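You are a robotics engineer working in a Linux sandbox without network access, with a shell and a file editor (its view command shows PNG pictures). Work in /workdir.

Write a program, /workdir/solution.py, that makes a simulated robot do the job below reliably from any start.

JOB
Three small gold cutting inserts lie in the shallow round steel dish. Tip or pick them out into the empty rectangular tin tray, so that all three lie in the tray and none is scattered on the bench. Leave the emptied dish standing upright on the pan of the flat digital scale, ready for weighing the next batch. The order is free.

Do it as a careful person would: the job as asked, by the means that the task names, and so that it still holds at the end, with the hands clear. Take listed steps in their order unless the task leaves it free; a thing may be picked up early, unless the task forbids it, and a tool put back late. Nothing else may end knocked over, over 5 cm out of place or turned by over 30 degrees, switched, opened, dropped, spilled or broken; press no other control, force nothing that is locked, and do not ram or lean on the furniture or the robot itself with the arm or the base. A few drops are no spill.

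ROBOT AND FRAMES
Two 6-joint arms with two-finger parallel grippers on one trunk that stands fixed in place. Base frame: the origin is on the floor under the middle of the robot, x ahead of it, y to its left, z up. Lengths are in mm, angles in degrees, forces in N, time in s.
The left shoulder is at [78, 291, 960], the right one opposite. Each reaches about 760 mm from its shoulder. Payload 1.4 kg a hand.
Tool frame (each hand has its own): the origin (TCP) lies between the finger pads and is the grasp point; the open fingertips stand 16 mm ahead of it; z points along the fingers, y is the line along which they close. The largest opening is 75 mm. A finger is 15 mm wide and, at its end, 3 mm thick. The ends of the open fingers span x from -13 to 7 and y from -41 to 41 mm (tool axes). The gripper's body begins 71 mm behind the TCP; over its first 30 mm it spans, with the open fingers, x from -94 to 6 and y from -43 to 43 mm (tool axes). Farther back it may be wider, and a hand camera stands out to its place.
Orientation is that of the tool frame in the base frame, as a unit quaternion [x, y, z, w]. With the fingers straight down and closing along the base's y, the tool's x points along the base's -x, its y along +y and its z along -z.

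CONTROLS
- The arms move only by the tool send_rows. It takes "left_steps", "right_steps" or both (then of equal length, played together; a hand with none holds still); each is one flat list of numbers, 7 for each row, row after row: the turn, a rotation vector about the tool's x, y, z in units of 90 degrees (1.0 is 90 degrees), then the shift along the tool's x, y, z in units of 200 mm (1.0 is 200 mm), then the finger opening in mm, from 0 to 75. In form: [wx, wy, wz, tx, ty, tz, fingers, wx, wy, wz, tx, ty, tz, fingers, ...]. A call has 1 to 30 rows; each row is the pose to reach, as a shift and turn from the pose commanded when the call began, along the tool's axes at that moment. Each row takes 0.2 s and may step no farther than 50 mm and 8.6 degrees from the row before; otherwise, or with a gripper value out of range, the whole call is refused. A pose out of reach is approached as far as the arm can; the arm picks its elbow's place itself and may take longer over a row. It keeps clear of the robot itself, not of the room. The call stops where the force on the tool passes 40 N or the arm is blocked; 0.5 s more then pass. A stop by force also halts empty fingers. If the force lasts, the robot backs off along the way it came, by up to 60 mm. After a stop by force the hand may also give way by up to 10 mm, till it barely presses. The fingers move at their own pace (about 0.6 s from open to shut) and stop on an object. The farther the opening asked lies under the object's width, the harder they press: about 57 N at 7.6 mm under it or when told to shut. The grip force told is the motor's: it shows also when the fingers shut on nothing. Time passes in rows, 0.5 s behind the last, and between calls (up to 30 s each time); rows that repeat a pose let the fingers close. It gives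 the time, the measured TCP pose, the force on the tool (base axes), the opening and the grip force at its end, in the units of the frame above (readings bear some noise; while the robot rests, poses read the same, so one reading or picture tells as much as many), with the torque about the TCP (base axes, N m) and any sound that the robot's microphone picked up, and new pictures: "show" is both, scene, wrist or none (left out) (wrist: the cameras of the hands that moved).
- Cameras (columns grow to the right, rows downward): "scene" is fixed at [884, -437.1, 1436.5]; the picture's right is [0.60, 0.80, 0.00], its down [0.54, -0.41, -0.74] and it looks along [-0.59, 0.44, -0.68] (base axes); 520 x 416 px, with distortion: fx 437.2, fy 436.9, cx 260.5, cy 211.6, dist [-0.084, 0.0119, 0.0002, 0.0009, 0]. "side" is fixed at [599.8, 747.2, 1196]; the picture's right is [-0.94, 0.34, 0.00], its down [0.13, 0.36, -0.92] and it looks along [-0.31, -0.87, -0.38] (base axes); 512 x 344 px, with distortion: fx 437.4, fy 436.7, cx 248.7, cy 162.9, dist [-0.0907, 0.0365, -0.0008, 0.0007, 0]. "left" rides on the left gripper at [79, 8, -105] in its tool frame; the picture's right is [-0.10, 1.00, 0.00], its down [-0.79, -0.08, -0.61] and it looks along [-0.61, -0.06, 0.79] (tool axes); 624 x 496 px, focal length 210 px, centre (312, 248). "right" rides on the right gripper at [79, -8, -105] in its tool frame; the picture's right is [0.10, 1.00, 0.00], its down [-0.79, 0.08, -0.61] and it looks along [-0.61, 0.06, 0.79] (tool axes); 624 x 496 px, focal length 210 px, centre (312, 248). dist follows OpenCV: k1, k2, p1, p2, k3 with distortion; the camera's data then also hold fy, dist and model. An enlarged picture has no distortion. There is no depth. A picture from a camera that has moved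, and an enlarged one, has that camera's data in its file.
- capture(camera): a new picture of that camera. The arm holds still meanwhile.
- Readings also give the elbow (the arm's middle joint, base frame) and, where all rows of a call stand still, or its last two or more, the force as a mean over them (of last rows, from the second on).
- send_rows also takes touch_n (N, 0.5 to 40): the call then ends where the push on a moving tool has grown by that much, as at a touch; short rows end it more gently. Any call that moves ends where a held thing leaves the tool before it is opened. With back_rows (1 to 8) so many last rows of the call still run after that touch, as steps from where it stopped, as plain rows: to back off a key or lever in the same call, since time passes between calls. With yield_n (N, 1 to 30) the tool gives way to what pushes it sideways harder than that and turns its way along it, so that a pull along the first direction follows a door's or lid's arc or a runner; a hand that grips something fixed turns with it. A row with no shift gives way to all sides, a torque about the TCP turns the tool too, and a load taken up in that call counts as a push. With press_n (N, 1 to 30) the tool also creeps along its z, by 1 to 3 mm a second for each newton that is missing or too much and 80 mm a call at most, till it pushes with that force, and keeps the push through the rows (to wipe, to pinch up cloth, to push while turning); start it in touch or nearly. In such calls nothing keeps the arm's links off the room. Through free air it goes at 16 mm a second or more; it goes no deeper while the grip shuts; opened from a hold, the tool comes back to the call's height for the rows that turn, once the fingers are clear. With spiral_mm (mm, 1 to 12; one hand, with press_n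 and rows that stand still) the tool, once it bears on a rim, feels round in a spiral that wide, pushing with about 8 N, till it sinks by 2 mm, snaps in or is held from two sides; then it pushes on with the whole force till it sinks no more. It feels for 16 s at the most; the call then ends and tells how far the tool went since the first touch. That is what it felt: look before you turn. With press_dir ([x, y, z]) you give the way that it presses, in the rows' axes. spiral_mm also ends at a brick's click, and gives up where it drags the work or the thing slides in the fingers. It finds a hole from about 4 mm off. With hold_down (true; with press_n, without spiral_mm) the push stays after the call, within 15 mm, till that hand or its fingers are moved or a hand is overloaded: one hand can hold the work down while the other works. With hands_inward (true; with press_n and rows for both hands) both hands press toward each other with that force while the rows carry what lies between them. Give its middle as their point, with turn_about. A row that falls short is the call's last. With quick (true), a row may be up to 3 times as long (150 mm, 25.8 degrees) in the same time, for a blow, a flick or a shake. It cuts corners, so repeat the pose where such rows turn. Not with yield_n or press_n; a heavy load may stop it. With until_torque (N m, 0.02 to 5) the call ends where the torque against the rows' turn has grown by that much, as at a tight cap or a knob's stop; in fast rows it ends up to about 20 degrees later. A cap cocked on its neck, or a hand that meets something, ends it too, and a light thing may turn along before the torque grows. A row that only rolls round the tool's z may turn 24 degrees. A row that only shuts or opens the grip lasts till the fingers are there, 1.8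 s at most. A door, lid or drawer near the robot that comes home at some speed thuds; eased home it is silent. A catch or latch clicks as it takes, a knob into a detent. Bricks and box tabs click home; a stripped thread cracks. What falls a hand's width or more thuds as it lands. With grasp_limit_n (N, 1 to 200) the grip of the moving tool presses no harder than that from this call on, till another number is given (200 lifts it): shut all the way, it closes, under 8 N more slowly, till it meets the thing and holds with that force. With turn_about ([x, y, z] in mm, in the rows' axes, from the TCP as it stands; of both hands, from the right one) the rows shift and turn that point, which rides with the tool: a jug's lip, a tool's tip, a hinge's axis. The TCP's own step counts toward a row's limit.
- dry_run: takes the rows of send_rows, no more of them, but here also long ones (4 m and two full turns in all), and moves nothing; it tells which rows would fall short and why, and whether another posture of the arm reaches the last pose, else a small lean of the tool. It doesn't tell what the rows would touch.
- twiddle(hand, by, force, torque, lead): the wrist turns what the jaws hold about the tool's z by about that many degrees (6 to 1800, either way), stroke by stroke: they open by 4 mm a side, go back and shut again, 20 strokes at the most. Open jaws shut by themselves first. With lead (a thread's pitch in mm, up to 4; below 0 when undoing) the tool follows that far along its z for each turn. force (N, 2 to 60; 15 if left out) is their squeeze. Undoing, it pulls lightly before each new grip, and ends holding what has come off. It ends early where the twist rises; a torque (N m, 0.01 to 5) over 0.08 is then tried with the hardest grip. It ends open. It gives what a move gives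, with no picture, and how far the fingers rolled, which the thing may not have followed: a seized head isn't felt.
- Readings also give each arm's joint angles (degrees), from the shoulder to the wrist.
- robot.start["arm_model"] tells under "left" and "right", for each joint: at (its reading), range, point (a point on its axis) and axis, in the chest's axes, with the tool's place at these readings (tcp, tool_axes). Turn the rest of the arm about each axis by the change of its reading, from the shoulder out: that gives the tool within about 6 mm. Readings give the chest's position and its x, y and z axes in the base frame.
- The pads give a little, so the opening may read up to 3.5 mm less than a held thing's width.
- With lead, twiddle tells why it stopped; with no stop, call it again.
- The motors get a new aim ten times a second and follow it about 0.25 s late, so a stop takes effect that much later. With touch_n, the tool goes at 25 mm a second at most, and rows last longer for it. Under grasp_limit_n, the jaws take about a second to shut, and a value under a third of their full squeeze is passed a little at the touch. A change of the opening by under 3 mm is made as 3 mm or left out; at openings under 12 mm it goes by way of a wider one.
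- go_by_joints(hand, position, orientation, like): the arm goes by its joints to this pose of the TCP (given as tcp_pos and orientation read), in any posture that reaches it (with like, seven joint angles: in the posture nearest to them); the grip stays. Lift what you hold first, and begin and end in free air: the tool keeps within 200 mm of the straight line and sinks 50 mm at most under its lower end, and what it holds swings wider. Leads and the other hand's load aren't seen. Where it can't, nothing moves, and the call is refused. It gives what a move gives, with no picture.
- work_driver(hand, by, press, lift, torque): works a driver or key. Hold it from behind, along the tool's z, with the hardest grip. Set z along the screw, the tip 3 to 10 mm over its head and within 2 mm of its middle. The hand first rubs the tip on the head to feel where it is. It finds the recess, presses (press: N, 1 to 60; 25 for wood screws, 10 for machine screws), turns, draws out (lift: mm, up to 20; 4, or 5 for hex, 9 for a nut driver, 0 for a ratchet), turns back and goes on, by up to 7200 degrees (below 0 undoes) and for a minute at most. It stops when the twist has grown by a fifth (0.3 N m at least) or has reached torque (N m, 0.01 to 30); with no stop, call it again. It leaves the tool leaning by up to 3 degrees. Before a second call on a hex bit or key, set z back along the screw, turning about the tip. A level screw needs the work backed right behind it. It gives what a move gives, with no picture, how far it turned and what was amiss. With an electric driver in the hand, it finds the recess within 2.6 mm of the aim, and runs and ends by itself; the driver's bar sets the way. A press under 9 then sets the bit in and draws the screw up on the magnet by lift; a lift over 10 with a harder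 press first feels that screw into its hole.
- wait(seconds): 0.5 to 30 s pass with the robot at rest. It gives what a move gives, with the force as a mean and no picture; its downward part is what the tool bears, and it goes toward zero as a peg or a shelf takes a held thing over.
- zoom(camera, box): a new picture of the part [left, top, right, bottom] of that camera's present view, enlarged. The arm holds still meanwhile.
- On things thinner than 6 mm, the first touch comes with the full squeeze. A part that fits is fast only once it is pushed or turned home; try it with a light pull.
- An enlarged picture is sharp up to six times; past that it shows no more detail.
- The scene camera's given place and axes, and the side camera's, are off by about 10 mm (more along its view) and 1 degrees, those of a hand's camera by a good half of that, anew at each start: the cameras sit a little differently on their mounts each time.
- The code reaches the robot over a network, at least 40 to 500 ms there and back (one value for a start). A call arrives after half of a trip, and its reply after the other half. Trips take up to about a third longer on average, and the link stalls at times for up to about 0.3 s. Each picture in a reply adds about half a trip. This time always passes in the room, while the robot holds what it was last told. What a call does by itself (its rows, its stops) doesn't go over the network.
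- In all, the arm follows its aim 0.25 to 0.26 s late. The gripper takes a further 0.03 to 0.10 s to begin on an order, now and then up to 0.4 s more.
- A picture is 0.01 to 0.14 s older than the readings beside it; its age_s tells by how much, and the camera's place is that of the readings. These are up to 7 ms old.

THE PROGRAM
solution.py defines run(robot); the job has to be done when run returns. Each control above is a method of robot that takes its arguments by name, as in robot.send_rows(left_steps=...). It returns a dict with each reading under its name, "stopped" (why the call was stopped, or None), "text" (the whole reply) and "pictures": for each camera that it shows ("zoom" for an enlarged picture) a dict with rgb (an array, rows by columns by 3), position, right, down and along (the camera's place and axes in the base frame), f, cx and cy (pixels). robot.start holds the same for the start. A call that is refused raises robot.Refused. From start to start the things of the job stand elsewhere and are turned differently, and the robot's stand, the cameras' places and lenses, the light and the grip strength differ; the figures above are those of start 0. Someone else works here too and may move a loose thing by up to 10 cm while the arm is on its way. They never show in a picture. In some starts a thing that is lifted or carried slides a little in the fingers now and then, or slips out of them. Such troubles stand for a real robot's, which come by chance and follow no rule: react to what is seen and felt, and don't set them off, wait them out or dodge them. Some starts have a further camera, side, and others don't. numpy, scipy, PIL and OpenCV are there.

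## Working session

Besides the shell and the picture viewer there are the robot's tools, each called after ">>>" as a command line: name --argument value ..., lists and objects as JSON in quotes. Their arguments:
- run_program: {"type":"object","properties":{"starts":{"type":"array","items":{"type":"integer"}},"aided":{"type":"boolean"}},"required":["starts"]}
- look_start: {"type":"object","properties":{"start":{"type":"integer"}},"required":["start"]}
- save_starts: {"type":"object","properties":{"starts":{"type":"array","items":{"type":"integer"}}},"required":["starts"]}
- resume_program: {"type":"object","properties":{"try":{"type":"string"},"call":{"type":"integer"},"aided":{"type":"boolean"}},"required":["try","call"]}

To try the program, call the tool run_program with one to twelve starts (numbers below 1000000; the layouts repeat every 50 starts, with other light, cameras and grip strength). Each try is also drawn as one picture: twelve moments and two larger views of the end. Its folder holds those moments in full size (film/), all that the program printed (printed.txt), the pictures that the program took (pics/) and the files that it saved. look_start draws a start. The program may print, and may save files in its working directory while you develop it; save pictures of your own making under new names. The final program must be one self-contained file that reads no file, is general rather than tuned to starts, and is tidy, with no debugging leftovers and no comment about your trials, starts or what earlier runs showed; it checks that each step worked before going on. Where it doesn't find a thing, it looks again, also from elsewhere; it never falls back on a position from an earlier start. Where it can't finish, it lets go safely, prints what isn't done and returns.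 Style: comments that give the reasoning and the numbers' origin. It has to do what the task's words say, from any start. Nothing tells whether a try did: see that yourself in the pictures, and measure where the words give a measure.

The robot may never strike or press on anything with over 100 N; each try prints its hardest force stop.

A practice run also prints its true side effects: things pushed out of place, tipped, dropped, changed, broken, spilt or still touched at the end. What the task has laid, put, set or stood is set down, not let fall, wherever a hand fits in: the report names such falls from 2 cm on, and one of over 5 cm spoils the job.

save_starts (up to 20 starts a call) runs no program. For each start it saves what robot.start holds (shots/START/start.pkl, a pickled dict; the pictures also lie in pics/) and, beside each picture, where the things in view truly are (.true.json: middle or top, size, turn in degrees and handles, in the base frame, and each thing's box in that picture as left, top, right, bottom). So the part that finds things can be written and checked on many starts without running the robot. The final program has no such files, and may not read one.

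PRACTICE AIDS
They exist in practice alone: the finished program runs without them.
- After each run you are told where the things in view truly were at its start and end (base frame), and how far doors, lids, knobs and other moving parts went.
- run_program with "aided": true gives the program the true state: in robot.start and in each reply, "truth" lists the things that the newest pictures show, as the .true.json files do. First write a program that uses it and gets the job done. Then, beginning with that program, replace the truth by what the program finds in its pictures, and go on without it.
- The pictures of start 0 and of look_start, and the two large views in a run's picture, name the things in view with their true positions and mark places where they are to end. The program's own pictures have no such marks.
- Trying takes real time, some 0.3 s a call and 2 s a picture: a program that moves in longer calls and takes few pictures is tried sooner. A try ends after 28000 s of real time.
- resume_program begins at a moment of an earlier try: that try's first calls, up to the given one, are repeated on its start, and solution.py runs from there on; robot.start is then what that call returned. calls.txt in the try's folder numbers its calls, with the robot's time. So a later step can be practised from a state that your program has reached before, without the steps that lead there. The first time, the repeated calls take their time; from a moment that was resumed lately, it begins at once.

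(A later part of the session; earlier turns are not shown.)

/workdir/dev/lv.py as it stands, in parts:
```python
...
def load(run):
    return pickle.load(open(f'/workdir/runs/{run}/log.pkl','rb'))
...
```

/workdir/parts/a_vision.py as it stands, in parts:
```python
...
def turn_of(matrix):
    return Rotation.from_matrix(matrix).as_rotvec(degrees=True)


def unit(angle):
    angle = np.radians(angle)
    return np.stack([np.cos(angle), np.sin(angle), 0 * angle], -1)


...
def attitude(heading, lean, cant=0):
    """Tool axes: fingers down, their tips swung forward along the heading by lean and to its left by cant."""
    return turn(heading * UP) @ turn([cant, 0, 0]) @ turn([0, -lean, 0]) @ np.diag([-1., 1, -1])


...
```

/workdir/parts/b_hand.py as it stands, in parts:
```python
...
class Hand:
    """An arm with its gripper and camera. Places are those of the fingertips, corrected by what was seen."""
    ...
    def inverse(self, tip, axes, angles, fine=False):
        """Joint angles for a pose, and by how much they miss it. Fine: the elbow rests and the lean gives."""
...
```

>>> run_program --starts '[59,111,163,214,265,318,369,420]'

```text
start 59: the program ran to its end; ended at 205 s after 147 calls; force stops 0; side effects: none; picture: runs/011_start59/film.png
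truly, at the start (base frame, mm): carbide turning insert middle [465.0, 2.0, 796.0], turned -90.0 degrees; tin tray top [519.0, -295.0, 783.0], turned -53.0 degrees; carbide turning insert middle [465.0, -42.0, 796.0], turned -90.0 degrees; carbide turning insert middle [504.0, -20.0, 796.0], turned -90.0 degrees; steel parts dish middle [480.0, -20.0, 801.0], turned -90.0 degrees; parts scale pan top [468.0, 180.0, 798.0], turned -90.0 degrees; parts scale tare button middle [364.0, 125.0, 799.0], slid to -0.0 (shut 0.0, open 2.0); parts scale middle [450.0, 180.0, 789.0], turned -90.0 degrees; tin tray middle [519.0, -295.0, 789.0], turned -53.0 degrees; 5 mm twist drill bit middle [625.0, 230.0, 833.0], turned -145.0 degrees; drill stand middle [625.0, 200.0, 800.0], turned -90.0 degrees; 4 mm twist drill bit middle [625.0, 260.0, 827.0], turned 90.0 degrees; centre punch middle [700.0, -231.0, 785.0], turned -22.0 degrees; flat steel bar middle [585.0, 400.0, 782.0], turned -85.0 degrees
truly, at the end (base frame, mm): carbide turning insert middle [504.0, -270.0, 786.0], turned -141.0 degrees; tin tray top [519.0, -295.0, 783.0], turned -53.0 degrees; carbide turning insert middle [517.0, -298.0, 786.0], turned -143.0 degrees; carbide turning insert middle [534.0, -322.0, 786.0], turned -146.0 degrees; steel parts dish middle [470.0, 181.0, 819.0], turned -70.0 degrees; parts scale pan top [468.0, 180.0, 798.0], turned -90.0 degrees; parts scale tare button middle [364.0, 125.0, 799.0], slid to -0.0 (shut 0.0, open 2.0); parts scale middle [450.0, 180.0, 789.0], turned -90.0 degrees; tin tray middle [519.0, -295.0, 789.0], turned -53.0 degrees; flat steel bar middle [585.0, 400.0, 782.0], turned -85.0 degrees; 4 mm twist drill bit middle [625.0, 260.0, 827.0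], turned 90.0 degrees; 5 mm twist drill bit middle [625.0, 230.0, 833.0], turned -145.0 degrees; drill stand middle [625.0, 200.0, 800.0], turned -90.0 degrees; cut-off axle rod middle [555.0, -600.0, 786.0], turned -87.0 degrees; cut-off bolt middle [599.0, -598.0, 785.0], turned -70.0 degrees
truly, parts that move: parts scale tare button slides from 0 (shut) to 2 (open) mm: -0 at the start, -0 to -0 on the way, -0 at the end; caliper slider slides from 0 (shut) to 140 (open) mm: 0 at the start, 0 to 0 on the way, 0 at the end; left tool rest slides from 0 (shut) to 14 (open) mm: 0 at the start, 0 to 0 on the way, 0 at the end; left eye shield turns from 0 (shut) to 95 (open) degrees: -0 at the start, -0 to -0 on the way, -0 at the end
calls 147 cpu 13 picks 3 takes 1 stops 0

start 111: the program ran to its end; ended at 207 s after 152 calls; force stops 0; side effects: none; picture: runs/011_start111/film.png
truly, at the start (base frame, mm): carbide turning insert middle [415.0, 2.0, 796.0], turned -90.0 degrees; tin tray top [434.0, -208.0, 783.0], turned 13.0 degrees; carbide turning insert middle [415.0, -42.0, 796.0], turned -90.0 degrees; carbide turning insert middle [454.0, -20.0, 796.0], turned -90.0 degrees; steel parts dish middle [430.0, -20.0, 801.0], turned -90.0 degrees; parts scale pan top [418.0, 180.0, 798.0], turned -90.0 degrees; parts scale tare button middle [314.0, 125.0, 799.0], slid to -0.0 (shut 0.0, open 2.0); tin tray middle [434.0, -208.0, 789.0], turned 13.0 degrees; parts scale middle [400.0, 180.0, 789.0], turned -90.0 degrees; 5 mm twist drill bit middle [575.0, 230.0, 833.0], turned -145.0 degrees; drill stand middle [575.0, 200.0, 800.0], turned -90.0 degrees; 4 mm twist drill bit middle [575.0, 260.0, 827.0], turned 90.0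 degrees; centre punch middle [650.0, -230.0, 785.0], turned -22.0 degrees
truly, at the end (base frame, mm): carbide turning insert middle [404.0, -218.0, 786.0], turned -127.0 degrees; tin tray top [434.0, -208.0, 783.0], turned 13.0 degrees; carbide turning insert middle [436.0, -210.0, 786.0], turned -127.0 degrees; carbide turning insert middle [465.0, -189.0, 786.0], turned -125.0 degrees; steel parts dish middle [424.0, 176.0, 819.0], turned -69.0 degrees; parts scale pan top [418.0, 180.0, 798.0], turned -90.0 degrees; parts scale middle [400.0, 180.0, 789.0], turned -90.0 degrees; tin tray middle [434.0, -208.0, 789.0], turned 13.0 degrees; parts scale tare button middle [314.0, 125.0, 799.0], slid to -0.0 (shut 0.0, open 2.0); flat steel bar middle [535.0, 400.0, 782.0], turned -85.0 degrees; 4 mm twist drill bit middle [575.0, 260.0, 827.0], turned 90.0 degrees; 5 mm twist drill bit middle [575.0, 230.0, 833.0], turned -145.0 degrees; drill stand middle [575.0, 200.0, 800.0], turned -90.0 degrees; cut-off axle rod middle [505.0, -600.0, 786.0], turned -87.0 degrees; cut-off bolt middle [549.0, -598.0, 785.0], turned -70.0 degrees; centre punch middle [650.0, -230.0, 785.0], turned -22.0 degrees
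truly, parts that move: parts scale tare button slides from 0 (shut) to 2 (open) mm: -0 at the start, -0 to -0 on the way, -0 at the end; caliper slider slides from 0 (shut) to 140 (open) mm: 0 at the start, 0 to 0 on the way, 0 at the end
calls 152 cpu 12 picks 3 takes 1 stops 0

start 163: the program ran to its end; ended at 0 s after 1 calls; force stops 0; side effects: none; picture: runs/011_start163/film.png
truly, at the start (base frame, mm): carbide turning insert middle [515.0, 2.0, 796.0], turned -90.0 degrees; tin tray top [561.0, -264.0, 783.0], turned -151.0 degrees; carbide turning insert middle [515.0, -42.0, 796.0], turned -90.0 degrees; carbide turning insert middle [554.0, -20.0, 796.0], turned -90.0 degrees; steel parts dish middle [530.0, -20.0, 801.0], turned -90.0 degrees; parts scale pan top [518.0, 180.0, 798.0], turned -90.0 degrees; parts scale tare button middle [414.0, 125.0, 799.0], slid to -0.0 (shut 0.0, open 2.0); parts scale middle [500.0, 180.0, 789.0], turned -90.0 degrees; tin tray middle [561.0, -264.0, 789.0], turned -151.0 degrees
truly, at the end (base frame, mm): carbide turning insert middle [515.0, 2.0, 796.0], turned -90.0 degrees; tin tray top [561.0, -264.0, 783.0], turned -151.0 degrees; carbide turning insert middle [515.0, -42.0, 796.0], turned -90.0 degrees; carbide turning insert middle [554.0, -20.0, 796.0], turned -90.0 degrees; steel parts dish middle [530.0, -20.0, 801.0], turned -90.0 degrees; parts scale pan top [518.0, 180.0, 798.0], turned -90.0 degrees; parts scale tare button middle [414.0, 125.0, 799.0], slid to -0.0 (shut 0.0, open 2.0); parts scale middle [500.0, 180.0, 789.0], turned -90.0 degrees; tin tray middle [561.0, -264.0, 789.0], turned -151.0 degrees
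truly, parts that move: parts scale tare button slides from 0 (shut) to 2 (open) mm: -0 at the start, -0 to -0 on the way, -0 at the end
calls 1 cpu 0 picks 0 takes 0 stops 0
Stopped: 75.1 is not a number from 0 to 75 Not done: only 0 of the 3 inserts were seen in the tray. Not done: the dish was not seen standing on the pan.

start 214: the program ran to its end; ended at 179 s after 125 calls; force stops 0; side effects: none; picture: runs/011_start214/film.png
truly, at the start (base frame, mm): carbide turning insert middle [415.0, 52.0, 796.0], turned -90.0 degrees; tin tray top [467.0, -207.0, 783.0], turned -119.0 degrees; carbide turning insert middle [415.0, 8.0, 796.0], turned -90.0 degrees; carbide turning insert middle [454.0, 30.0, 796.0], turned -90.0 degrees; steel parts dish middle [430.0, 30.0, 801.0], turned -90.0 degrees; parts scale pan top [418.0, 230.0, 798.0], turned -90.0 degrees; parts scale tare button middle [314.0, 175.0, 799.0], slid to -0.0 (shut 0.0, open 2.0); parts scale middle [400.0, 230.0, 789.0], turned -90.0 degrees; tin tray middle [467.0, -207.0, 789.0], turned -119.0 degrees; 5 mm twist drill bit middle [575.0, 280.0, 833.0], turned -145.0 degrees; drill stand middle [575.0, 250.0, 800.0], turned -90.0 degrees; 4 mm twist drill bit middle [575.0, 310.0, 827.0], turned 90.0 degrees; flat steel bar middle [535.0, 450.0, 782.0], turned -85.0 degrees; digital caliper middle [670.0, 245.0, 784.0], turned -90.0 degrees
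truly, at the end (base frame, mm): carbide turning insert middle [485.0, -181.0, 786.0], turned -123.0 degrees; tin tray top [467.0, -207.0, 783.0], turned -119.0 degrees; carbide turning insert middle [468.0, -209.0, 786.0], turned -126.0 degrees; carbide turning insert middle [451.0, -235.0, 786.0], turned -129.0 degrees; steel parts dish middle [430.0, 30.0, 801.0], turned -90.0 degrees; parts scale pan top [418.0, 230.0, 798.0], turned -90.0 degrees; parts scale tare button middle [314.0, 175.0, 799.0], slid to -0.0 (shut 0.0, open 2.0); parts scale middle [400.0, 230.0, 789.0], turned -90.0 degrees; tin tray middle [467.0, -207.0, 789.0], turned -119.0 degrees; cut-off axle rod middle [505.0, -550.0, 786.0], turned -87.0 degrees; 5 mm twist drill bit middle [575.0, 280.0, 833.0], turned -145.0 degrees; cut-off bolt middle [549.0, -548.0, 785.0], turned -70.0 degrees; drill stand middle [575.0, 250.0, 800.0], turned -90.0 degrees; 4 mm twist drill bit middle [575.0, 310.0, 827.0], turned 90.0 degrees; centre punch middle [650.0, -180.0, 785.0], turned -22.0 degrees; lid middle [535.0, -725.0, 990.0], turned -70.0 degrees
truly, parts that move: parts scale tare button slides from 0 (shut) to 2 (open) mm: -0 at the start, -0 to -0 on the way, -0 at the end; caliper slider slides from 0 (shut) to 140 (open) mm: 0 at the start, 0 to 0 on the way, 0 at the end
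calls 125 cpu 15 picks 3 takes 0 stops 0
Stopped: the dish was not found Not done: the dish was not seen standing on the pan.

start 265: the program ran to its end; ended at 219 s after 148 calls; force stops 0; side effects: none; picture: runs/011_start265/film.png
truly, at the start (base frame, mm): carbide turning insert middle [465.0, -48.0, 796.0], turned -90.0 degrees; tin tray top [484.0, -377.0, 783.0], turned -5.0 degrees; carbide turning insert middle [465.0, -92.0, 796.0], turned -90.0 degrees; carbide turning insert middle [504.0, -70.0, 796.0], turned -90.0 degrees; steel parts dish middle [480.0, -70.0, 801.0], turned -90.0 degrees; parts scale pan top [468.0, 130.0, 798.0], turned -90.0 degrees; parts scale tare button middle [364.0, 75.0, 799.0], slid to -0.0 (shut 0.0, open 2.0); parts scale middle [450.0, 130.0, 789.0], turned -90.0 degrees; tin tray middle [484.0, -377.0, 789.0], turned -5.0 degrees; 5 mm twist drill bit middle [625.0, 180.0, 833.0], turned -145.0 degrees; drill stand middle [625.0, 150.0, 800.0], turned -90.0 degrees; 4 mm twist drill bit middle [625.0, 210.0, 827.0], turned 90.0 degrees; centre punch middle [700.0, -281.0, 785.0], turned -22.0 degrees
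truly, at the end (base frame, mm): carbide turning insert middle [509.0, -379.0, 786.0], turned -156.0 degrees; tin tray top [484.0, -377.0, 783.0], turned -5.0 degrees; carbide turning insert middle [480.0, -378.0, 786.0], turned -154.0 degrees; carbide turning insert middle [457.0, -363.0, 786.0], turned -155.0 degrees; steel parts dish middle [471.0, 131.0, 819.0], turned -74.0 degrees; parts scale pan top [468.0, 130.0, 798.0], turned -90.0 degrees; tin tray middle [484.0, -377.0, 789.0], turned -5.0 degrees; parts scale middle [450.0, 130.0, 789.0], turned -90.0 degrees; parts scale tare button middle [364.0, 75.0, 799.0], slid to -0.0 (shut 0.0, open 2.0); flat steel bar middle [585.0, 350.0, 782.0], turned -85.0 degrees; 4 mm twist drill bit middle [625.0, 210.0, 827.0], turned 90.0 degrees; 5 mm twist drill bit middle [625.0, 180.0, 833.0], turned -145.0 degrees; vice jaw middle [285.0, 750.0, 850.0], slid to 0.0 (shut 0.0, open 80.0); drill stand middle [625.0, 150.0, 800.0], turned -90.0 degrees; vice screw bar middle [210.0, 750.0, 826.0], turned to 0.0 degrees (shut 0.0, open 200.0)
truly, parts that move: parts scale tare button slides from 0 (shut) to 2 (open) mm: -0 at the start, -0 to -0 on the way, -0 at the end; vice jaw slides from 0 (shut) to 80 (open) mm: 0 at the start, 0 to 0 on the way, 0 at the end; vice screw bar turns from 0 (shut) to 200 (open) degrees: 0 at the start, 0 to 0 on the way, 0 at the end; caliper slider slides from 0 (shut) to 140 (open) mm: 0 at the start, 0 to 0 on the way, 0 at the end; left tool rest slides from 0 (shut) to 14 (open) mm: 0 at the start, 0 to 0 on the way, 0 at the end; left eye shield turns from 0 (shut) to 95 (open) degrees: -0 at the start, -0 to -0 on the way, -0 at the end
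calls 148 cpu 13 picks 3 takes 1 stops 0

start 318: the program ran to its end; ended at 213 s after 148 calls; force stops 0; side effects: none; picture: runs/011_start318/film.png
truly, at the start (base frame, mm): carbide turning insert middle [415.0, -48.0, 796.0], turned -90.0 degrees; tin tray top [422.0, -297.0, 783.0], turned 9.0 degrees; carbide turning insert middle [415.0, -92.0, 796.0], turned -90.0 degrees; carbide turning insert middle [454.0, -70.0, 796.0], turned -90.0 degrees; steel parts dish middle [430.0, -70.0, 801.0], turned -90.0 degrees; parts scale pan top [418.0, 130.0, 798.0], turned -90.0 degrees; parts scale tare button middle [314.0, 75.0, 799.0], slid to -0.0 (shut 0.0, open 2.0); tin tray middle [422.0, -297.0, 789.0], turned 9.0 degrees; parts scale middle [400.0, 130.0, 789.0], turned -90.0 degrees; 5 mm twist drill bit middle [575.0, 180.0, 833.0], turned -145.0 degrees; drill stand middle [575.0, 150.0, 800.0], turned -90.0 degrees; centre punch middle [650.0, -280.0, 785.0], turned -22.0 degrees; 4 mm twist drill bit middle [575.0, 210.0, 827.0], turned 90.0 degrees; flat steel bar middle [535.0, 350.0, 782.0], turned -85.0 degrees
truly, at the end (base frame, mm): carbide turning insert middle [387.0, -302.0, 786.0], turned -141.0 degrees; tin tray top [422.0, -297.0, 783.0], turned 9.0 degrees; carbide turning insert middle [427.0, -299.0, 786.0], turned -143.0 degrees; carbide turning insert middle [444.0, -281.0, 786.0], turned -140.0 degrees; steel parts dish middle [424.0, 127.0, 819.0], turned -70.0 degrees; parts scale pan top [418.0, 130.0, 798.0], turned -90.0 degrees; tin tray middle [422.0, -297.0, 789.0], turned 9.0 degrees; parts scale middle [400.0, 130.0, 789.0], turned -90.0 degrees; flat steel bar middle [535.0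, 350.0, 782.0], turned -85.0 degrees; parts scale tare button middle [314.0, 75.0, 799.0], slid to -0.0 (shut 0.0, open 2.0); 4 mm twist drill bit middle [575.0, 210.0, 827.0], turned 90.0 degrees; 5 mm twist drill bit middle [575.0, 180.0, 833.0], turned -145.0 degrees; drill stand middle [575.0, 150.0, 800.0], turned -90.0 degrees; centre punch middle [650.0, -280.0, 785.0], turned -22.0 degrees; cut-off axle rod middle [505.0, -650.0, 786.0], turned -87.0 degrees; cut-off bolt middle [549.0, -648.0, 785.0], turned -70.0 degrees
truly, parts that move: parts scale tare button slides from 0 (shut) to 2 (open) mm: -0 at the start, -0 to -0 on the way, -0 at the end; vice jaw slides from 0 (shut) to 80 (open) mm: 0 at the start, 0 to 0 on the way, 0 at the end; caliper slider slides from 0 (shut) to 140 (open) mm: 0 at the start, 0 to 0 on the way, 0 at the end
calls 148 cpu 13 picks 3 takes 1 stops 0

start 369: the program ran to its end; ended at 347 s after 245 calls; force stops 0; side effects: scale was pushed out of place; picture: runs/011_start369/film.png
truly, at the start (base frame, mm): carbide turning insert middle [515.0, -48.0, 796.0], turned -90.0 degrees; tin tray top [418.0, -270.0, 783.0], turned 54.0 degrees; carbide turning insert middle [515.0, -92.0, 796.0], turned -90.0 degrees; carbide turning insert middle [554.0, -70.0, 796.0], turned -90.0 degrees; steel parts dish middle [530.0, -70.0, 801.0], turned -90.0 degrees; parts scale pan top [518.0, 130.0, 798.0], turned -90.0 degrees; tin tray middle [418.0, -270.0, 789.0], turned 54.0 degrees; parts scale tare button middle [414.0, 75.0, 799.0], slid to -0.0 (shut 0.0, open 2.0); parts scale middle [500.0, 130.0, 789.0], turned -90.0 degrees
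truly, at the end (base frame, mm): carbide turning insert middle [401.0, -296.0, 786.0], turned -141.0 degrees; tin tray top [418.0, -270.0, 783.0], turned 54.0 degrees; carbide turning insert middle [414.0, -272.0, 786.0], turned -136.0 degrees; carbide turning insert middle [433.0, -246.0, 786.0], turned -133.0 degrees; steel parts dish middle [565.0, 290.0, 819.0], turned -70.0 degrees; parts scale pan top [559.0, 295.0, 798.0], turned -119.0 degrees; parts scale middle [544.0, 304.0, 789.0], turned -119.0 degrees; flat steel bar middle [649.0, 361.0, 782.0], turned -77.0 degrees; parts scale tare button middle [442.0, 297.0, 799.0], slid to -0.0 (shut 0.0, open 2.0); 4 mm twist drill bit middle [675.0, 210.0, 827.0], turned 90.0 degrees; 5 mm twist drill bit middle [675.0, 180.0, 833.0], turned -145.0 degrees; drill stand middle [675.0, 150.0, 800.0], turned -90.0 degrees; tin tray middle [418.0, -270.0, 789.0], turned 54.0 degrees; caliper slider middle [779.0, 212.0, 787.0], slid to 0.0 (shut 0.0, open 140.0); wire brush middle [690.0, 650.0, 800.0], turned -78.0 degrees; digital caliper middle [770.0, 145.0, 784.0], turned -90.0 degrees
truly, parts that move: parts scale tare button slides from 0 (shut) to 2 (open) mm: -0 at the start, -0 to -0 on the way, -0 at the end; vice jaw slides from 0 (shut) to 80 (open) mm: 0 at the start, 0 to 0 on the way, 0 at the end; vice screw bar turns from 0 (shut) to 200 (open) degrees: 0 at the start, 0 to 0 on the way, 0 at the end; caliper slider slides from 0 (shut) to 140 (open) mm: 0 at the start, 0 to 0 on the way, 0 at the end
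calls 245 cpu 25 picks 3 takes 4 stops 0
Stopped: the dish could not be set on the pan Not done: the dish was not seen standing on the pan.

start 420: the program ran to its end; ended at 233 s after 156 calls; force stops 0; side effects: none; picture: runs/011_start420/film.png
truly, at the start (base frame, mm): carbide turning insert middle [515.0, -48.0, 796.0], turned -90.0 degrees; tin tray top [555.0, -278.0, 783.0], turned -146.0 degrees; carbide turning insert middle [515.0, -92.0, 796.0], turned -90.0 degrees; carbide turning insert middle [554.0, -70.0, 796.0], turned -90.0 degrees; steel parts dish middle [530.0, -70.0, 801.0], turned -90.0 degrees; parts scale pan top [518.0, 130.0, 798.0], turned -90.0 degrees; parts scale tare button middle [414.0, 75.0, 799.0], slid to -0.0 (shut 0.0, open 2.0); parts scale middle [500.0, 130.0, 789.0], turned -90.0 degrees; tin tray middle [555.0, -278.0, 789.0], turned -146.0 degrees; 5 mm twist drill bit middle [675.0, 180.0, 833.0], turned -145.0 degrees; 4 mm twist drill bit middle [675.0, 210.0, 827.0], turned 90.0 degrees; drill stand middle [675.0, 150.0, 800.0], turned -90.0 degrees; flat steel bar middle [635.0, 350.0, 782.0], turned -85.0 degrees
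truly, at the end (base frame, mm): carbide turning insert middle [576.0, -261.0, 786.0], turned -136.0 degrees; tin tray top [555.0, -278.0, 783.0], turned -146.0 degrees; carbide turning insert middle [551.0, -282.0, 786.0], turned -138.0 degrees; carbide turning insert middle [527.0, -287.0, 786.0], turned -138.0 degrees; steel parts dish middle [530.0, -70.0, 801.0], turned -90.0 degrees; parts scale pan top [518.0, 130.0, 798.0], turned -90.0 degrees; parts scale tare button middle [414.0, 75.0, 799.0], slid to -0.0 (shut 0.0, open 2.0); parts scale middle [500.0, 130.0, 789.0], turned -90.0 degrees; drill stand middle [675.0, 150.0, 800.0], turned -90.0 degrees; 5 mm twist drill bit middle [675.0, 180.0, 833.0], turned -145.0 degrees; 4 mm twist drill bit middle [675.0, 210.0, 827.0], turned 90.0 degrees; tin tray middle [555.0, -278.0, 789.0], turned -146.0 degrees; digital caliper middle [770.0, 145.0, 784.0], turned -90.0 degrees; caliper slider middle [779.0, 212.0, 787.0], slid to 0.0 (shut 0.0, open 140.0); centre punch middle [750.0, -281.0, 785.0], turned -22.0 degrees; flat steel bar middle [635.0, 350.0, 782.0], turned -85.0 degrees
truly, parts that move: parts scale tare button slides from 0 (shut) to 2 (open) mm: -0 at the start, -0 to -0 on the way, -0 at the end; vice jaw slides from 0 (shut) to 80 (open) mm: 0 at the start, 0 to 0 on the way, 0 at the end; vice screw bar turns from 0 (shut) to 200 (open) degrees: 0 at the start, 0 to 0 on the way, 0 at the end; caliper slider slides from 0 (shut) to 140 (open) mm: 0 at the start, 0 to 0 on the way, 0 at the end; left tool rest slides from 0 (shut) to 14 (open) mm: 0 at the start, 0 to 0 on the way, 0 at the end
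calls 156 cpu 16 picks 3 takes 4 stops 0
Stopped: the dish could not be set on the pan Not done: the dish was not seen standing on the pan.
```

```bash
cd /workdir && for s in 214 420; do echo == $s; awk '/find l dish/{f=1} f' runs/011_start$s/out.txt | cut -c1-200 | head -70; done
```

```text
== 214
> find l dish
#114 move [ 319.   106.2 1000. ] R 60 -> True tip [318.9 104.  999.1] press -3.2 w 59.8 rise 0.0 
#115 camera_place -> None  [L41]
#115 search dish [424.7  27.  780.   -8.4] 250 (4,4,6) -> (0.70,[434.3  14.7 780.    2.6],[ 2.7  1.6 -1.6])  [L42]
#116 move [ 372.6   76.8 1000. ] R 60 -> True tip [372.3  76.6 999.6] press -0.3 w 59.8 rise 0.0 
#117 camera_place -> None  [L43]
#117 search dish [480.   0. 780.   0.] 250 (4,4,6) -> (0.79,[420.9  21.3 780.   -1.8],[ 3.9  5.  -4.4])  [L44]
#118 move [ 419.9   -2.2 1000. ] R 60 -> True tip [ 420.3   -1.5 1000.1] press -3.3 w 59.8 rise 0.0 
#119 camera_place -> None  [L45]
#119 search dish [ 560. -120.  780.    0.] 250 (4,4,6) -> (0.77,[424.5   5.3 780.    3.1],[ 1.3  3.4 -8.3])  [L46]
#120 move [ 435.8  164.8 1000. ] R 60 -> True tip [ 436.6  164.7 1000. ] press -0.6 w 59.8 rise 0.0 
#121 camera_place -> None  [L47]
#121 search dish [560. 120. 780.   0.] 250 (4,4,6) -> (0.76,[436.3  32.7 780.    5.3],[ 4.6  2.3 -3. ])  [L48]
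#122 move [ 295.   21. 1000.] R 60 -> True tip [295.2  19.5 999.6] press 1.7 w 59.8 rise 0.0 
#123 camera_place -> None  [L49]
#123 search dish [380. -80. 780.   0.] 250 (4,4,6) -> (0.75,[414.6  19.  780.   -1.7],[ 5.3  4.4 -1.8])  [L50]
#124 move [ 271.3  154.8 1000. ] R 60 -> True tip [ 271.5  155.3 1000.6] press 0.6 w 59.8 rise 0.0 
#125 camera_place -> None  [L51]
#125 search dish [380.  80. 780.   0.] 250 (4,4,6) -> (0.51,[465.4  -6.1 780.   -0.3],[ 0.2 -3.1  0.9])  [L52]
Stopped: the dish was not found
Not done: the dish was not seen standing on the pan.
== 420
> find l dish
#124 move [ 423.    10.3 1000. ] R 60 -> True tip [422.3   9.6 999.7] press -1.4 w 60.0 rise 0.0 
#125 camera_place -> [  77.     8.4 -111.6]  [L44]
#126 search dish [526.2 -72.1 780.   -6.7] 250 (4,4,6) -> (0.79,[527.5 -63.4 780.    4.7],[-1.9 -2.7  1.4])  [L45]
#126 find l dish -> [527.5 -63.4 780.    4.7]  
> weigh_dish
> find l scale
#127 move [ 322.1  232.8 1000. ] R 60 -> True tip [ 322.8  232.8 1000. ] press 1.1 w 60.0 rise 1.4 
#128 search scale [450. 200. 780.   0.] 250 (1.50,1.50,5) -> (0.85,[494.2 123.7 780.  355. ],[-1.6 -0.7  4.1])  [L46]
#129 move [ 371.9  173.4 1000. ] R 60 -> True tip [370.9 172.9 997.1] press -2.1 w 60.0 rise 5.5 
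#130 search scale [494.2 123.7 780.  355. ] 250 (1.50,1.50,5) -> (0.85,[501.  124.8 780.  354.7],[-0.2 -0.   1. ])  [L47]
#130 find l scale -> [501.  124.8 780.  354.7]  
> take_dish l
#131 move [562.4  -5.  845. ] R 36 -> True tip [554.9  -0.9 832.3] press -15.9 w 36.0 rise 6.5 
#132 search dish [527.5 -63.4 780.    4.7] 130 (1.50,1.50,5) -> (0.54,[498.  -35.1 780.    5.5],[ 0.4 -0.8 -2.8])  [L48]
#132 take_dish l -> False  
#132 weigh_dish -> None  
> find l dish
#133 move [ 423.3   17.7 1000. ] R 60 -> True tip [421.8  17.5 996.4] press -1.4 w 60.0 rise 6.5 
#134 search dish [527.5 -63.4 780.    4.7] 250 (1.50,1.50,5) -> (0.79,[526.5 -72.7 780.    2. ],[ 0.4  0.6 -1.4])  [L49]
#134 find l dish -> [526.5 -72.7 780.    2. ]  
#135 move [ 378.3  173.6 1000. ] R 60 -> True tip [ 377.8  173.4 1000.2] press 2.4 w 60.0 rise 5.1 
#136 search dish [526.5 -72.7 780.    2. ] 130 (1.50,1.50,5) -> (0.81,[508.8 -70.8 780.   -0.1],[-0.1 -0.2  0.3])  [L50]
#136 search scale [501.  124.8 780.  354.7] 130 (1.50,1.50,5) -> (0.84,[500.8 127.3 780.  355.3],[-0.3 -0.3  1.5])  [L51]
> weigh_dish
> find l scale
#137 move [ 377.9  175.5 1000. ] R 60 -> True tip [ 377.   177.1 1001.2] press 3.1 w 60.0 rise 6.9 
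#138 search scale [500.8 127.3 780.  355.3] 250 (1.50,1.50,5) -> (0.85,[501.4 127.6 780.  355.2],[ 0.1 -0.1  0. ])  [L52]
#138 find l scale -> [501.4 127.6 780.  355.2]  
> take_dish l
#139 move [545.4 -13.5 845. ] R 36 -> True tip [540.7  -9.4 839.2] press -14.3 w 36.0 rise 6.9 
#140 search dish [508.8 -70.8 780.   -0.1] 130 (1.50,1.50,5) -> (0.53,[499.9 -40.6 780.   12.2],[ 1.6 -0.  -7.1])  [L53]
#140 take_dish l -> False  
#140 weigh_dish -> None  
> find l dish
#141 move [ 407.    13.3 1000. ] R 60 -> True tip [406.6  14.9 992.4] press 0.5 w 60.0 rise 6.9 
#142 search dish [508.8 -70.8 780.   -0.1] 250 (1.50,1.50,5) -> (0.76,[528.7 -75.7 780.    1.4],[ 0.1  0.2 -0.2])  [L54]
#142 find l dish -> [528.7 -75.7 780.    1.4]  
#143 move [ 378.5  175.6 1000. ] R 60 -> True tip [ 377.9  175.7 1000.6] press 0.7 w 60.0 rise 6.7 
#144 search dish [528.7 -75.7 780.    1.4] 130 (1.50,1.50,5) -> (0.82,[510.7 -72.6 780.    0.3],[ 0.2 -0.  -0.1])  [L55]
#144 search scale [501.4 127.6 780.  355.2] 130 (1.50,1.50,5) -> (0.85,[501.  127.2 780.  355.1],[-0.2 -0.1  0.8])  [L56]
> weigh_dish
> find l scale
#145 move [ 378.1  175.3 1000. ] R 60 -> True tip [ 377.9  175.4 1001.2] press 0.7 w 60.0 rise 7.4 
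#146 search scale [501.  127.2 780.  355.1] 250 (1.50,1.50,5) -> (0.84,[501.6 126.4 780.  355. ],[-0.1 -0.1  0.3])  [L57]
#146 find l scale -> [501.6 126.4 780.  355. ]  
> take_dish l
#147 move [547.3 -15.3 845. ] R 36 -> True tip [527.5  -4.9 816.8] press -6.6 w 36.0 rise 7.7 
#148 search dish [510.7 -72.6 780.    0.3] 130 (1.50,1.50,5) -> (0.48,[496.8 -42.8 780.    0.7],[ 0.9 -0.2 -2. ])  [L58]
#148 take_dish l -> False  
#148 weigh_dish -> None  
> find l dish
#149 move [ 408.9   11.5 1000. ] R 60 -> True tip [406.4  13.5 992.4] press 0.7 w 60.0 rise 7.7 
#150 search dish [510.7 -72.6 780.    0.3] 250 (1.50,1.50,5) -> (0.79,[525.1 -73.4 780.    0.8],[ 0.3  0.4 -1. ])  [L59]
#150 find l dish -> [525.1 -73.4 780.    0.8]  
#151 move [ 378.7  174.7 1000. ] R 60 -> True tip [379.2 174.3 998.8] press -1.6 w 60.0 rise 6.8 
#152 search dish [525.1 -73.4 780.    0.8] 130 (1.50,1.50,5) -> (0.81,[510.2 -74.7 780.   -0.3],[ 0.  -0.1  0.1])  [L60]
#152 search scale [501.6 126.4 780.  355. ] 130 (1.50,1.50,5) -> (0.85,[500.7 127.3 780.  355.1],[ 0.1 -0.2  0.4])  [L61]
> weigh_dish
> find l scale
#153 move [ 377.8  175.5 1000. ] R 60 -> True tip [377.7 175.2 999.8] press -0.4 w 60.0 rise 7.3 
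#154 search scale [500.7 127.3 780.  355.1] 250 (1.50,1.50,5) -> (0.85,[500.7 127.3 780.  355.1],[ 0.1 -0.1  0.1])  [L62]
#154 find l scale -> [500.7 127.3 780.  355.1]  
> take_dish l
#155 move [547.  -17.5 845. ] R 36 -> True tip [524.2  -4.2 822.3] press 1.6 w 36.0 rise 7.4 
#156 search dish [510.2 -74.7 780.   -0.3] 130 (1.50,1.50,5) -> (0.50,[494. -41. 780.   6.],[ 0.4 -0.3 -1.3])  [L63]
#156 take_dish l -> False  
#156 weigh_dish -> None  
Stopped: the dish could not be set on the pan
Not done: the dish was not seen standing on the pan.
```

```bash
cd /workdir && for s in 369; do echo == $s; awk '/find l dish/{f=1} f' runs/011_start$s/out.txt | cut -c1-200 | head -110; done
```

```text
== 369
> find l dish
#110 move [ 420.9   12.1 1000. ] R 60 -> True tip [421.3  12.2 998.9] press -0.1 w 60.0 rise 0.0 
#111 camera_place -> [ 70.8  12.2 -99.6]  [L40]
#112 search dish [524.  -70.3 780.   -4.4] 250 (4,4,6) -> (0.77,[530.4 -66.9 780.    0.5],[ 0.8 -2.8  1.4])  [L41]
#112 find l dish -> [530.4 -66.9 780.    0.5]  
> weigh_dish
> find l scale
#113 move [ 322.1  232.8 1000. ] R 60 -> True tip [321.4 232.6 999.8] press 1.3 w 60.0 rise 1.4 
#114 search scale [450. 200. 780.   0.] 250 (1.50,1.50,5) -> (0.83,[500.9 128.2 780.  358.1],[-1.  -0.4  2.5])  [L42]
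#115 move [ 377.9  176.1 1000. ] R 60 -> True tip [377.5 175.8 998.5] press -1.5 w 60.0 rise 3.9 
#116 search scale [500.9 128.2 780.  358.1] 250 (1.50,1.50,5) -> (0.83,[502.2 127.  780.   -2.1],[-0.3  0.3  0.8])  [L43]
#116 find l scale -> [502.2 127.  780.   -2.1]  
> take_dish l
#117 move [565.4  -8.5 845. ] R 36 -> True tip [566.3  -7.4 846.9] press -9.2 w 36.0 rise 4.7 
#118 search dish [530.4 -66.9 780.    0.5] 130 (1.50,1.50,5) -> (0.80,[528.7 -65.4 780.   -0.2],[ 0.6  1.1 -2.9])  [L44]
#119 shift [ -2.7   0.3 -19. ] -> True tip [566.1  -9.5 829.2] press 8.4 w 36.0 rise 1.8 
#120 shift [ -2.4   2.4 -24.2] -> True tip [564.   -7.7 804.8] press 5.4 w 36.0 rise 1.8 
#121 search dish [528.7 -65.4 780.   -0.2] 130 (1.50,1.50,5) -> (0.79,[529.7 -63.4 780.    3.3],[ 0.1 -0.1  0.2])  [L45]
#122 grip 0 -> None tip [565.9 -14.4 809.9] press 7.4 w 4.8 rise 2.0 
#122 take_dish l -> True  
#123 shift [ 0.  0. 35.] -> True tip [554.4  -2.6 821.2] press -10.9 w 4.4 rise 2.0 
> steer_dish l [529.7 -63.4 813. ]
#124 search dish [529.7 -63.4 780.    3.3] 30 (6,6,10) -> (0.77,[527.3 -59.6 780.    2. ],[-5.9  4.6  0.6])  [L46]
#124 held_dish l v -> ([519.8 -51.4 787.8],R)  
#125 shift [11.5 -8.5 17.4] R 10 False -> True tip [545.    4.7 808.2] press 9.0 w 4.4 rise 2.0 
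#125 steer_dish l [529.7 -63.4 813. ] -> True  
> steer_dish l [478.1 142.3 813. ] 17.06
#126 search dish [529.7 -63.4 780.    3.3] 30 (6,6,10) -> (0.78,[527.6 -60.1 780.    6.9],[-5.6  4.6  0.5])  [L47]
#126 held_dish l v -> ([507.5 -47.5 783.9],R)  
#127 shift [-48.6 198.8  30.2] R 10 False -> True tip [464.7 193.3 815.7] press -6.3 w 4.4 rise 2.0 
#127 steer_dish l [478.1 142.3 813. ] 17.06 -> True  
#128 search scale [502.2 127.  780.   -2.1] 130 (1.50,1.50,5) -> (0.64,[509.  243.9 780.  330.2],[-0.1 -0.2 -0. ])  [L48]
> steer_dish l [524.6 234.9 808. ]
#129 search dish [529.7 -63.4 780.    3.3] 30 (6,6,10) -> (0.79,[528.2 -60.7 780.    2.6],[-4.6  7.1  0.4])  [L49]
#129 held_dish l v -> ([443.3 131.7 793.4],R)  
#130 shift [ 79.5 102.6  17.7] R 10 False -> True tip [549.8 312.  830.7] press -10.0 w 4.4 rise 2.0 
#130 steer_dish l [524.6 234.9 808. ] -> True  
#131 shift [ -7.2 -16.8  -3. ] -> True tip [546.5 297.6 828.7] press -8.7 w 4.4 rise 2.0 
#132 shift [-2.8 -1.7 -3. ] -> True tip [545.1 296.8 828.9] press -5.9 w 4.4 rise 2.0 
#133 shift [-0. -0. -3.] -> True tip [545.6 296.8 828.9] press -3.8 w 4.4 rise 2.0 
#134 shift [-0. -0. -3.] -> True tip [545.5 297.  828.4] press -1.6 w 4.4 rise 2.0 
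#135 shift [-0. -0. -3.] -> True tip [545.8 296.9 828.3] press 1.4 w 4.4 rise 2.0 
#136 shift [-0. -0. -3.] -> True tip [545.9 296.9 827.9] press 4.6 w 4.4 rise 2.0 
#136 lower [542.6 295.2 826.2] -> True tip [545.9 296.9 827.9] press 4.6 w 4.4 rise 2.0 
#137 grip 30 -> None tip [547.9 293.  824.7] press 1.5 w 30.4 rise 2.0 
#138 shift [ 0.   0.  51.5] -> True tip [544.6 289.9 870.6] press -6.0 w 30.4 rise 2.0 
#138 weigh_dish -> None  
> find l dish
#139 move [ 395.8  254.7 1000. ] R 60 -> True tip [395.4 255.5 999. ] press 0.8 w 60.5 rise 2.0 
#140 search dish [526.6 237.1 798.    0. ] 250 (1.50,1.50,5) -> (0.84,[526.9 233.7 798.   -4.8],[-0.3 -0.4  1.4])  [L50]
#140 find l dish -> [526.9 233.7 798.   -4.8]  
#141 move [ 378.   260.3 1000. ] R 60 -> True tip [ 377.3  261.2 1000.1] press -0.1 w 60.5 rise 3.3 
#142 search dish [526.9 233.7 798.   -4.8] 130 (1.50,1.50,5) -> (0.83,[526.1 234.5 798.   -2.8],[-0.3 -0.2  0.7])  [L51]
#142 search scale [509.  243.9 780.  330.2] 130 (1.50,1.50,5) -> (0.67,[550.1 303.1 780.  329. ],[ 0.3 -0.3  0.9])  [L52]
> weigh_dish
> find l scale
#143 move [ 418.1  302.3 1000. ] R 60 -> True tip [415.  303.2 997.7] press 0.7 w 60.5 rise 5.0 
#144 search scale [550.1 303.1 780.  329. ] 250 (1.50,1.50,5) -> (0.55,[550.7 302.1 780.  329.2],[-0.4 -0.6  1.5])  [L53]
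#145 move [ 322.1  232.8 1000. ] R 60 -> True tip [ 322.1  233.4 1000.1] press -0.7 w 60.5 rise 5.0 
#146 search scale [450. 200. 780.   0.] 250 (1.50,1.50,5) -> (0.68,[553.7 299.  780.  328.8],[ 0.  -0.   0.1])  [L54]
#147 move [ 421.7  299.3 1000. ] R 60 -> True tip [419.9 299.5 998.4] press 0.9 w 60.5 rise 5.1 
#148 search scale [553.7 299.  780.  328.8] 250 (1.50,1.50,5) -> (0.55,[551.5 302.5 780.  329.3],[-0.6 -0.8  1.7])  [L55]
#149 move [ 425.3  173.3 1000. ] R 60 -> True tip [423.3 175.1 998.7] press 2.0 w 60.5 rise 5.1 
#150 search scale [550. 130. 780.   0.] 250 (1.50,1.50,5) -> (0.58,[551.1 303.  780.  328.6],[ 0.3  0.6 -1. ])  [L56]
#151 move [ 419.2  302.2 1000. ] R 60 -> True tip [421.  302.1 999.4] press -0.5 w 60.5 rise 4.1 
#152 search scale [551.1 303.  780.  328.6] 250 (1.50,1.50,5) -> (0.51,[549.5 301.8 780.  329. ],[-0.4 -0.7  1.8])  [L57]
#153 move [ 289.6  285.7 1000. ] R 60 -> True tip [ 287.7  285.1 1001. ] press 1.2 w 60.5 rise 4.1 
#154 search scale [380. 280. 780.   0.] 250 (1.50,1.50,5) -> (0.42,[171.9 254.9 780.   88.8],[-0.   0.   0.1])  [L58]
#155 move [ 418.  300. 1000.] R 60 -> True tip [ 418.5  299.9 1000. ] press -1.8 w 60.5 rise 4.1 
#156 search scale [550. 300. 780.   0.] 250 (1.50,1.50,5) -> (0.57,[548.2 303.9 780.  329. ],[-0.  -0.6  2.2])  [L59]
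#156 find l scale -> [548.2 303.9 780.  329. ]  
> take_dish l
#157 move [527.3 302.5 863. ] R 36 -> True tip [527.6 302.5 863.9] press 0.8 w 36.6 rise 6.2 
#158 search dish [526.1 234.5 798.   -2.8] 130 (1.50,1.50,5) -> (0.80,[525.1 239.2 798.   -2.1],[ 0.5  0.9 -3.3])  [L60]
#159 shift [ -1.4   4.7 -17.6] -> True tip [528.3 306.6 843. ] press -1.2 w 36.6 rise 2.9 
#160 shift [ -2.    0.6 -20. ] -> True tip [526.4 307.8 824.9] press 1.2 w 36.6 rise 2.9 
#161 search dish [525.1 239.2 798.   -2.1] 130 (1.50,1.50,5) -> (0.76,[525.2 239.8 798.   -6.3],[-0.2  0.3 -0.5])  [L61]
#162 grip 0 -> None tip [526.2 301.6 829.3] press 2.9 w 2.6 rise 2.4 
#162 take_dish l -> True  
#163 shift [ 0.  0. 35.] -> True tip [518.5 310.4 844.3] press -13.6 w 2.4 rise 2.4 
> steer_dish l [525.2 239.8 813. ]
#164 search dish [525.2 239.8 798.   -6.3] 30 (6,6,10) -> (0.75,[525.7 245.5 798.   -2.1],[-7.6  0.4  0.4])  [L62]
#164 held_dish l v -> ([518.5 252.8 808.7],R)  
#165 shift [ 6.7 -8.3 -4.5] R 10 False -> True tip [528.2 305.1 846.4] press -8.4 w 2.4 rise 2.4 
#165 steer_dish l [525.2 239.8 813. ] -> True  
> steer_dish l [518.6 295.1 813. ] 6.75
#166 search dish [525.2 239.8 798.   -6.3] 30 (6,6,10) -> (0.76,[525.7 244.8 798.   -4.6],[-8.2  1.4 -0.9])  [L63]
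#166 held_dish l v -> ([529.6 242.9 819. ],R)  
#167 shift [-17.5  52.5  -7.9] R 10 False -> True tip [510.4 358.2 836.1] press -11.7 w 2.4 rise 2.4 
#167 steer_dish l [518.6 295.1 813. ] 6.75 -> True  
#168 search scale [548.2 303.9 780.  329. ] 130 (1.50,1.50,5) -> (0.73,[544.6 302.3 780.  329.9],[-0.4  0.2  0.8])  [L64]
> steer_dish l [560.1 293.3 808. ]
#169 search dish [525.2 239.8 798.   -6.3] 30 (6,6,10) -> (0.74,[526.1 245.2 798.   -4.2],[-7.9  0.1 -0.1])  [L65]
#169 held_dish l v -> ([517.6 296.1 810.6],R)  
#170 shift [41.7 -2.9 -2.6] R 10 False -> True tip [553.9 354.5 835.4] press -11.6 w 2.4 rise 3.3 
#170 steer_dish l [560.1 293.3 808. ] -> True  
#171 shift [-1.8  0.9 -5.3] -> True tip [553.2 357.  832.9] press -9.8 w 2.4 rise 3.3 
#172 shift [-0. -0. -3.] -> True tip [553.4 357.6 827.2] press -11.4 w 2.4 rise 3.3 
#173 shift [-1.  -1.5 -3. ] -> True tip [553.5 354.5 826.6] press -11.9 w 2.4 rise 3.3 
#174 shift [-0.  0. -3.] -> True tip [553.6 354.5 826.6] press -8.1 w 2.4 rise 3.3 
#175 shift [-0.  0. -3.] -> True tip [553.6 354.5 826.5] press -5.1 w 2.4 rise 3.3 
#176 shift [-0.  0. -3.] -> True tip [553.7 354.6 826.2] press -2.9 w 2.4 rise 3.3 
#177 shift [-0.  0. -3.] -> True tip [553.9 354.8 825.8] press 0.1 w 2.4 rise 3.3 
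#178 shift [-0.  0. -3.] -> True tip [553.8 354.8 825.3] press 1.0 w 2.4 rise 3.3 
#179 shift [-0.  0. -3.] -> True tip [553.9 354.8 825.1] press 4.0 w 2.4 rise 3.3 
#179 lower [552.1 355.4 824.2] -> True tip [553.9 354.8 825.1] press 4.0 w 2.4 rise 3.3 
#180 grip 30 -> None tip [559.8 351.8 818.6] press -0.8 w 30.4 rise 3.3 
#181 shift [ 0.   0.  49.2] -> True tip [558.1 349.1 863.8] press -6.9 w 30.4 rise 3.3 
#181 weigh_dish -> None  
> find l dish
```

View /workdir/runs/011_start369/film.png

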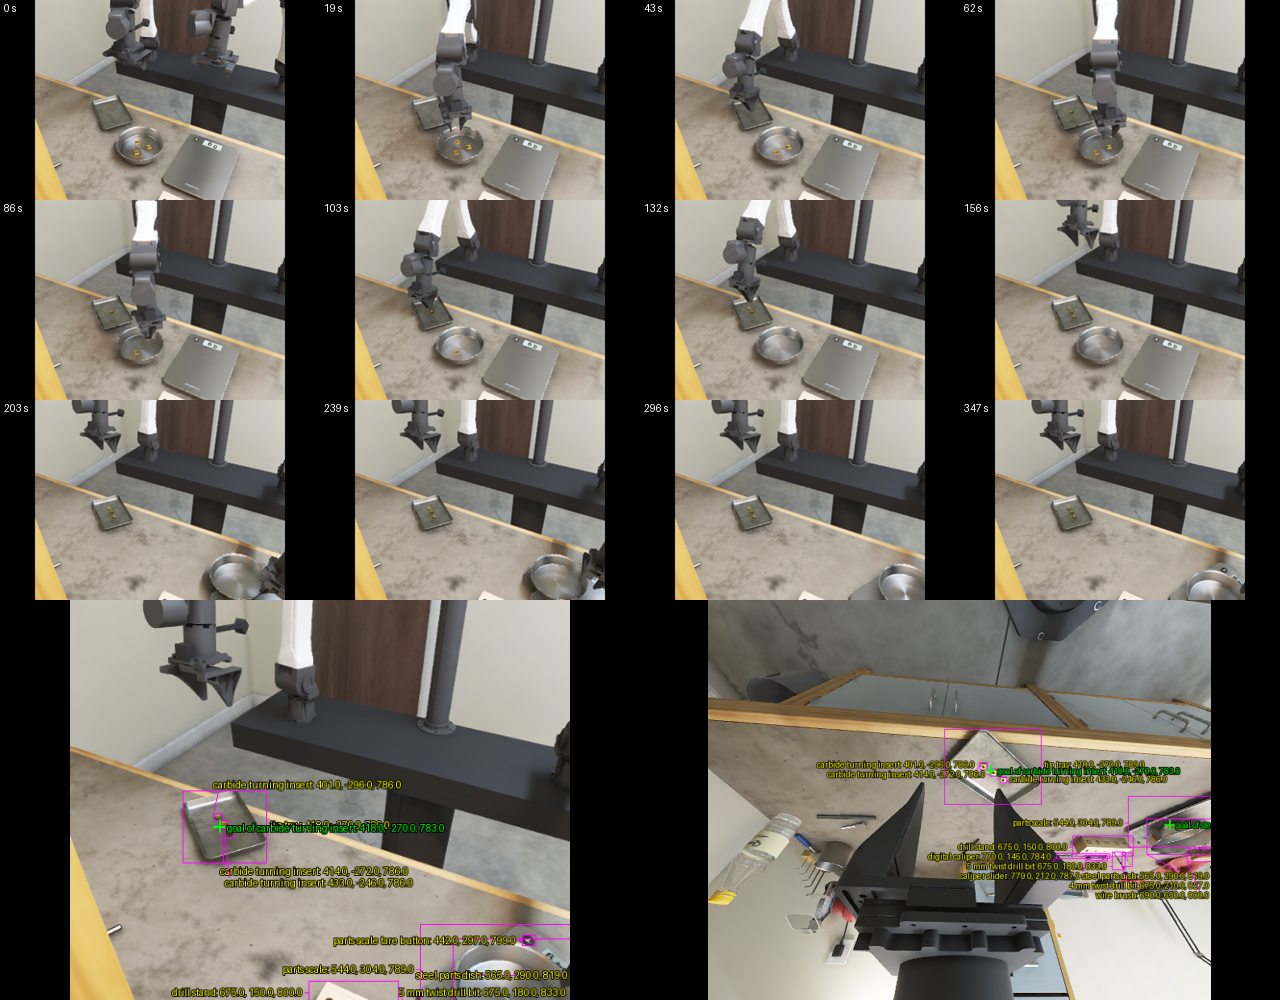

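```bash
cd /workdir && ls runs/011_start420 && sed -n 128,134p runs/011_start420/calls.txt | cut -c1-300; python3 - <<'EOF'
import sys,pickle
sys.path.insert(0,'dev'); sys.path.insert(0,'parts')
from lv import *
np.set_printoptions(precision=1,suppress=True,linewidth=200)
st=pickle.load(open('shots/0/start.pkl','rb'))
class R: start=st
h=Hand(R,'left')
print(h.limits, h.home)
for r in (450,500,540,570,600,630):
  for lean in (20,24,28,32,36,40,45):
    tip=np.r_[h.joint_points[0,:2],0]+r*unit(-30)+[0,0,850]
    a,m=h.inverse(tip,attitude(-23,lean,-10),h.home)
    print(r,lean,a,round(m,1))
for run,k in (('011_start420',48),('011_start369',44)):
    d=load(run)[k][1]; print(d['tip'],turn_of(d['axes']))
EOF
python3 dev/lv.py a 011_start214:42,44,46 011_start420:45,48,63
```

```text
calls.txt
film
film.png
log.pkl
out.txt
pics
printed.txt
solution.py
128 186.1 s capture
129 188.3 s send_rows
130 188.4 s capture
131 193.1 s send_rows
132 193.3 s capture
133 196.6 s send_rows
134 196.7 s capture
[[-148.  173.]
 [ -88.  118.]
 [   2.  175.]
 [ -88.   88.]
 [   2.  178.]
 [-118.  118.]] [25.7  6.6 92.7 80.5 89.5 25.7]
450 20 [26.  32.3 90.1 36.9 81.7  6.3] 0.0
450 24 [26.2 28.9 96.3 30.  82.2  7. ] 0.0
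450 28 [ 26.3  25.8 102.2  23.2  82.8   7.7] 0.0
450 32 [ 26.5  23.1 107.9  16.3  83.4   8.3] 0.0
450 36 [ 26.8  20.7 113.2   9.3  84.2   9. ] 0.0
450 40 [ 27.   18.7 118.3   2.2  85.    9.6] 0.0
450 45 [ 27.4  16.8 124.3  -6.9  86.1  10.2] 0.0
500 20 [26.4 43.6 71.1 44.4 81.8  6.7] 0.0
500 24 [26.6 39.6 79.  36.6 82.4  7.4] 0.0
500 28 [26.7 36.1 86.1 29.  83.   8. ] 0.0
500 32 [26.9 33.  92.6 21.5 83.6  8.7] 0.0
500 36 [27.2 30.3 98.7 14.1 84.4  9.3] 0.0
500 40 [ 27.4  28.1 104.4   6.7  85.2   9.8] 0.0
500 45 [ 27.8  26.  111.   -2.7  86.3  10.4] 0.0
540 20 [26.7 55.5 49.8 53.9 81.9  7. ] 0.0
540 24 [26.8 49.8 61.1 44.2 82.5  7.6] 0.0
540 28 [27.  45.3 70.3 35.5 83.1  8.3] 0.0
540 32 [27.2 41.6 78.2 27.3 83.8  8.9] 0.0
540 36 [27.4 38.5 85.3 19.3 84.5  9.5] 0.0
540 40 [27.6 35.9 91.7 11.5 85.4 10. ] 0.0
540 45 [28.  33.4 99.   1.8 86.5 10.6] 0.0
570 20 [26.9 72.5 26.  70.6 82.   7.2] 69.6
570 24 [27.  60.5 41.2 53.4 82.5  7.8] 0.0
570 28 [27.2 53.9 54.8 42.4 83.2  8.4] 0.0
570 32 [27.4 49.1 65.  33.  83.9  9. ] 0.0
570 36 [27.6 45.3 73.5 24.3 84.6  9.6] 0.0
570 40 [27.8 42.3 80.9 16.  85.5 10.1] 0.0
570 45 [28.1 39.3 89.   5.9 86.6 10.7] 0.0
600 20 [27.1 85.4 26.  86.  82.   7.4] 262.1
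600 24 [27.2 78.1 26.  75.9 82.6  8. ] 168.7
600 28 [27.3 68.  27.9 55.3 83.3  8.6] 0.0
600 32 [27.5 58.7 47.2 41.2 84.   9.2] 0.0
600 36 [27.7 53.4 59.  30.8 84.7  9.7] 0.0
600 40 [27.9 49.4 68.1 21.6 85.5 10.2] 0.0
600 45 [28.2 45.8 77.7 10.8 86.7 10.8] 0.0
630 20 [27.2 91.9 26.  86.  82.1  7.5] 338.1
630 24 [27.3 88.3 26.  86.  82.7  8.1] 315.1
630 28 [27.5 84.1 26.  86.  83.3  8.7] 288.8
630 32 [27.6 71.8 26.  56.1 84.   9.3] 134.1
630 36 [27.8 64.9 37.  41.2 84.8  9.8] 0.0
630 40 [28.  58.3 51.6 29.2 85.6 10.3] 0.0
630 45 [28.3 53.2 64.1 17.  86.7 10.8] 0.0
[554.9  -0.9 832.3] [ 36.8 150.1 -23. ]
[566.3  -7.4 846.9] [ 36.9 147.7 -23.4]
```

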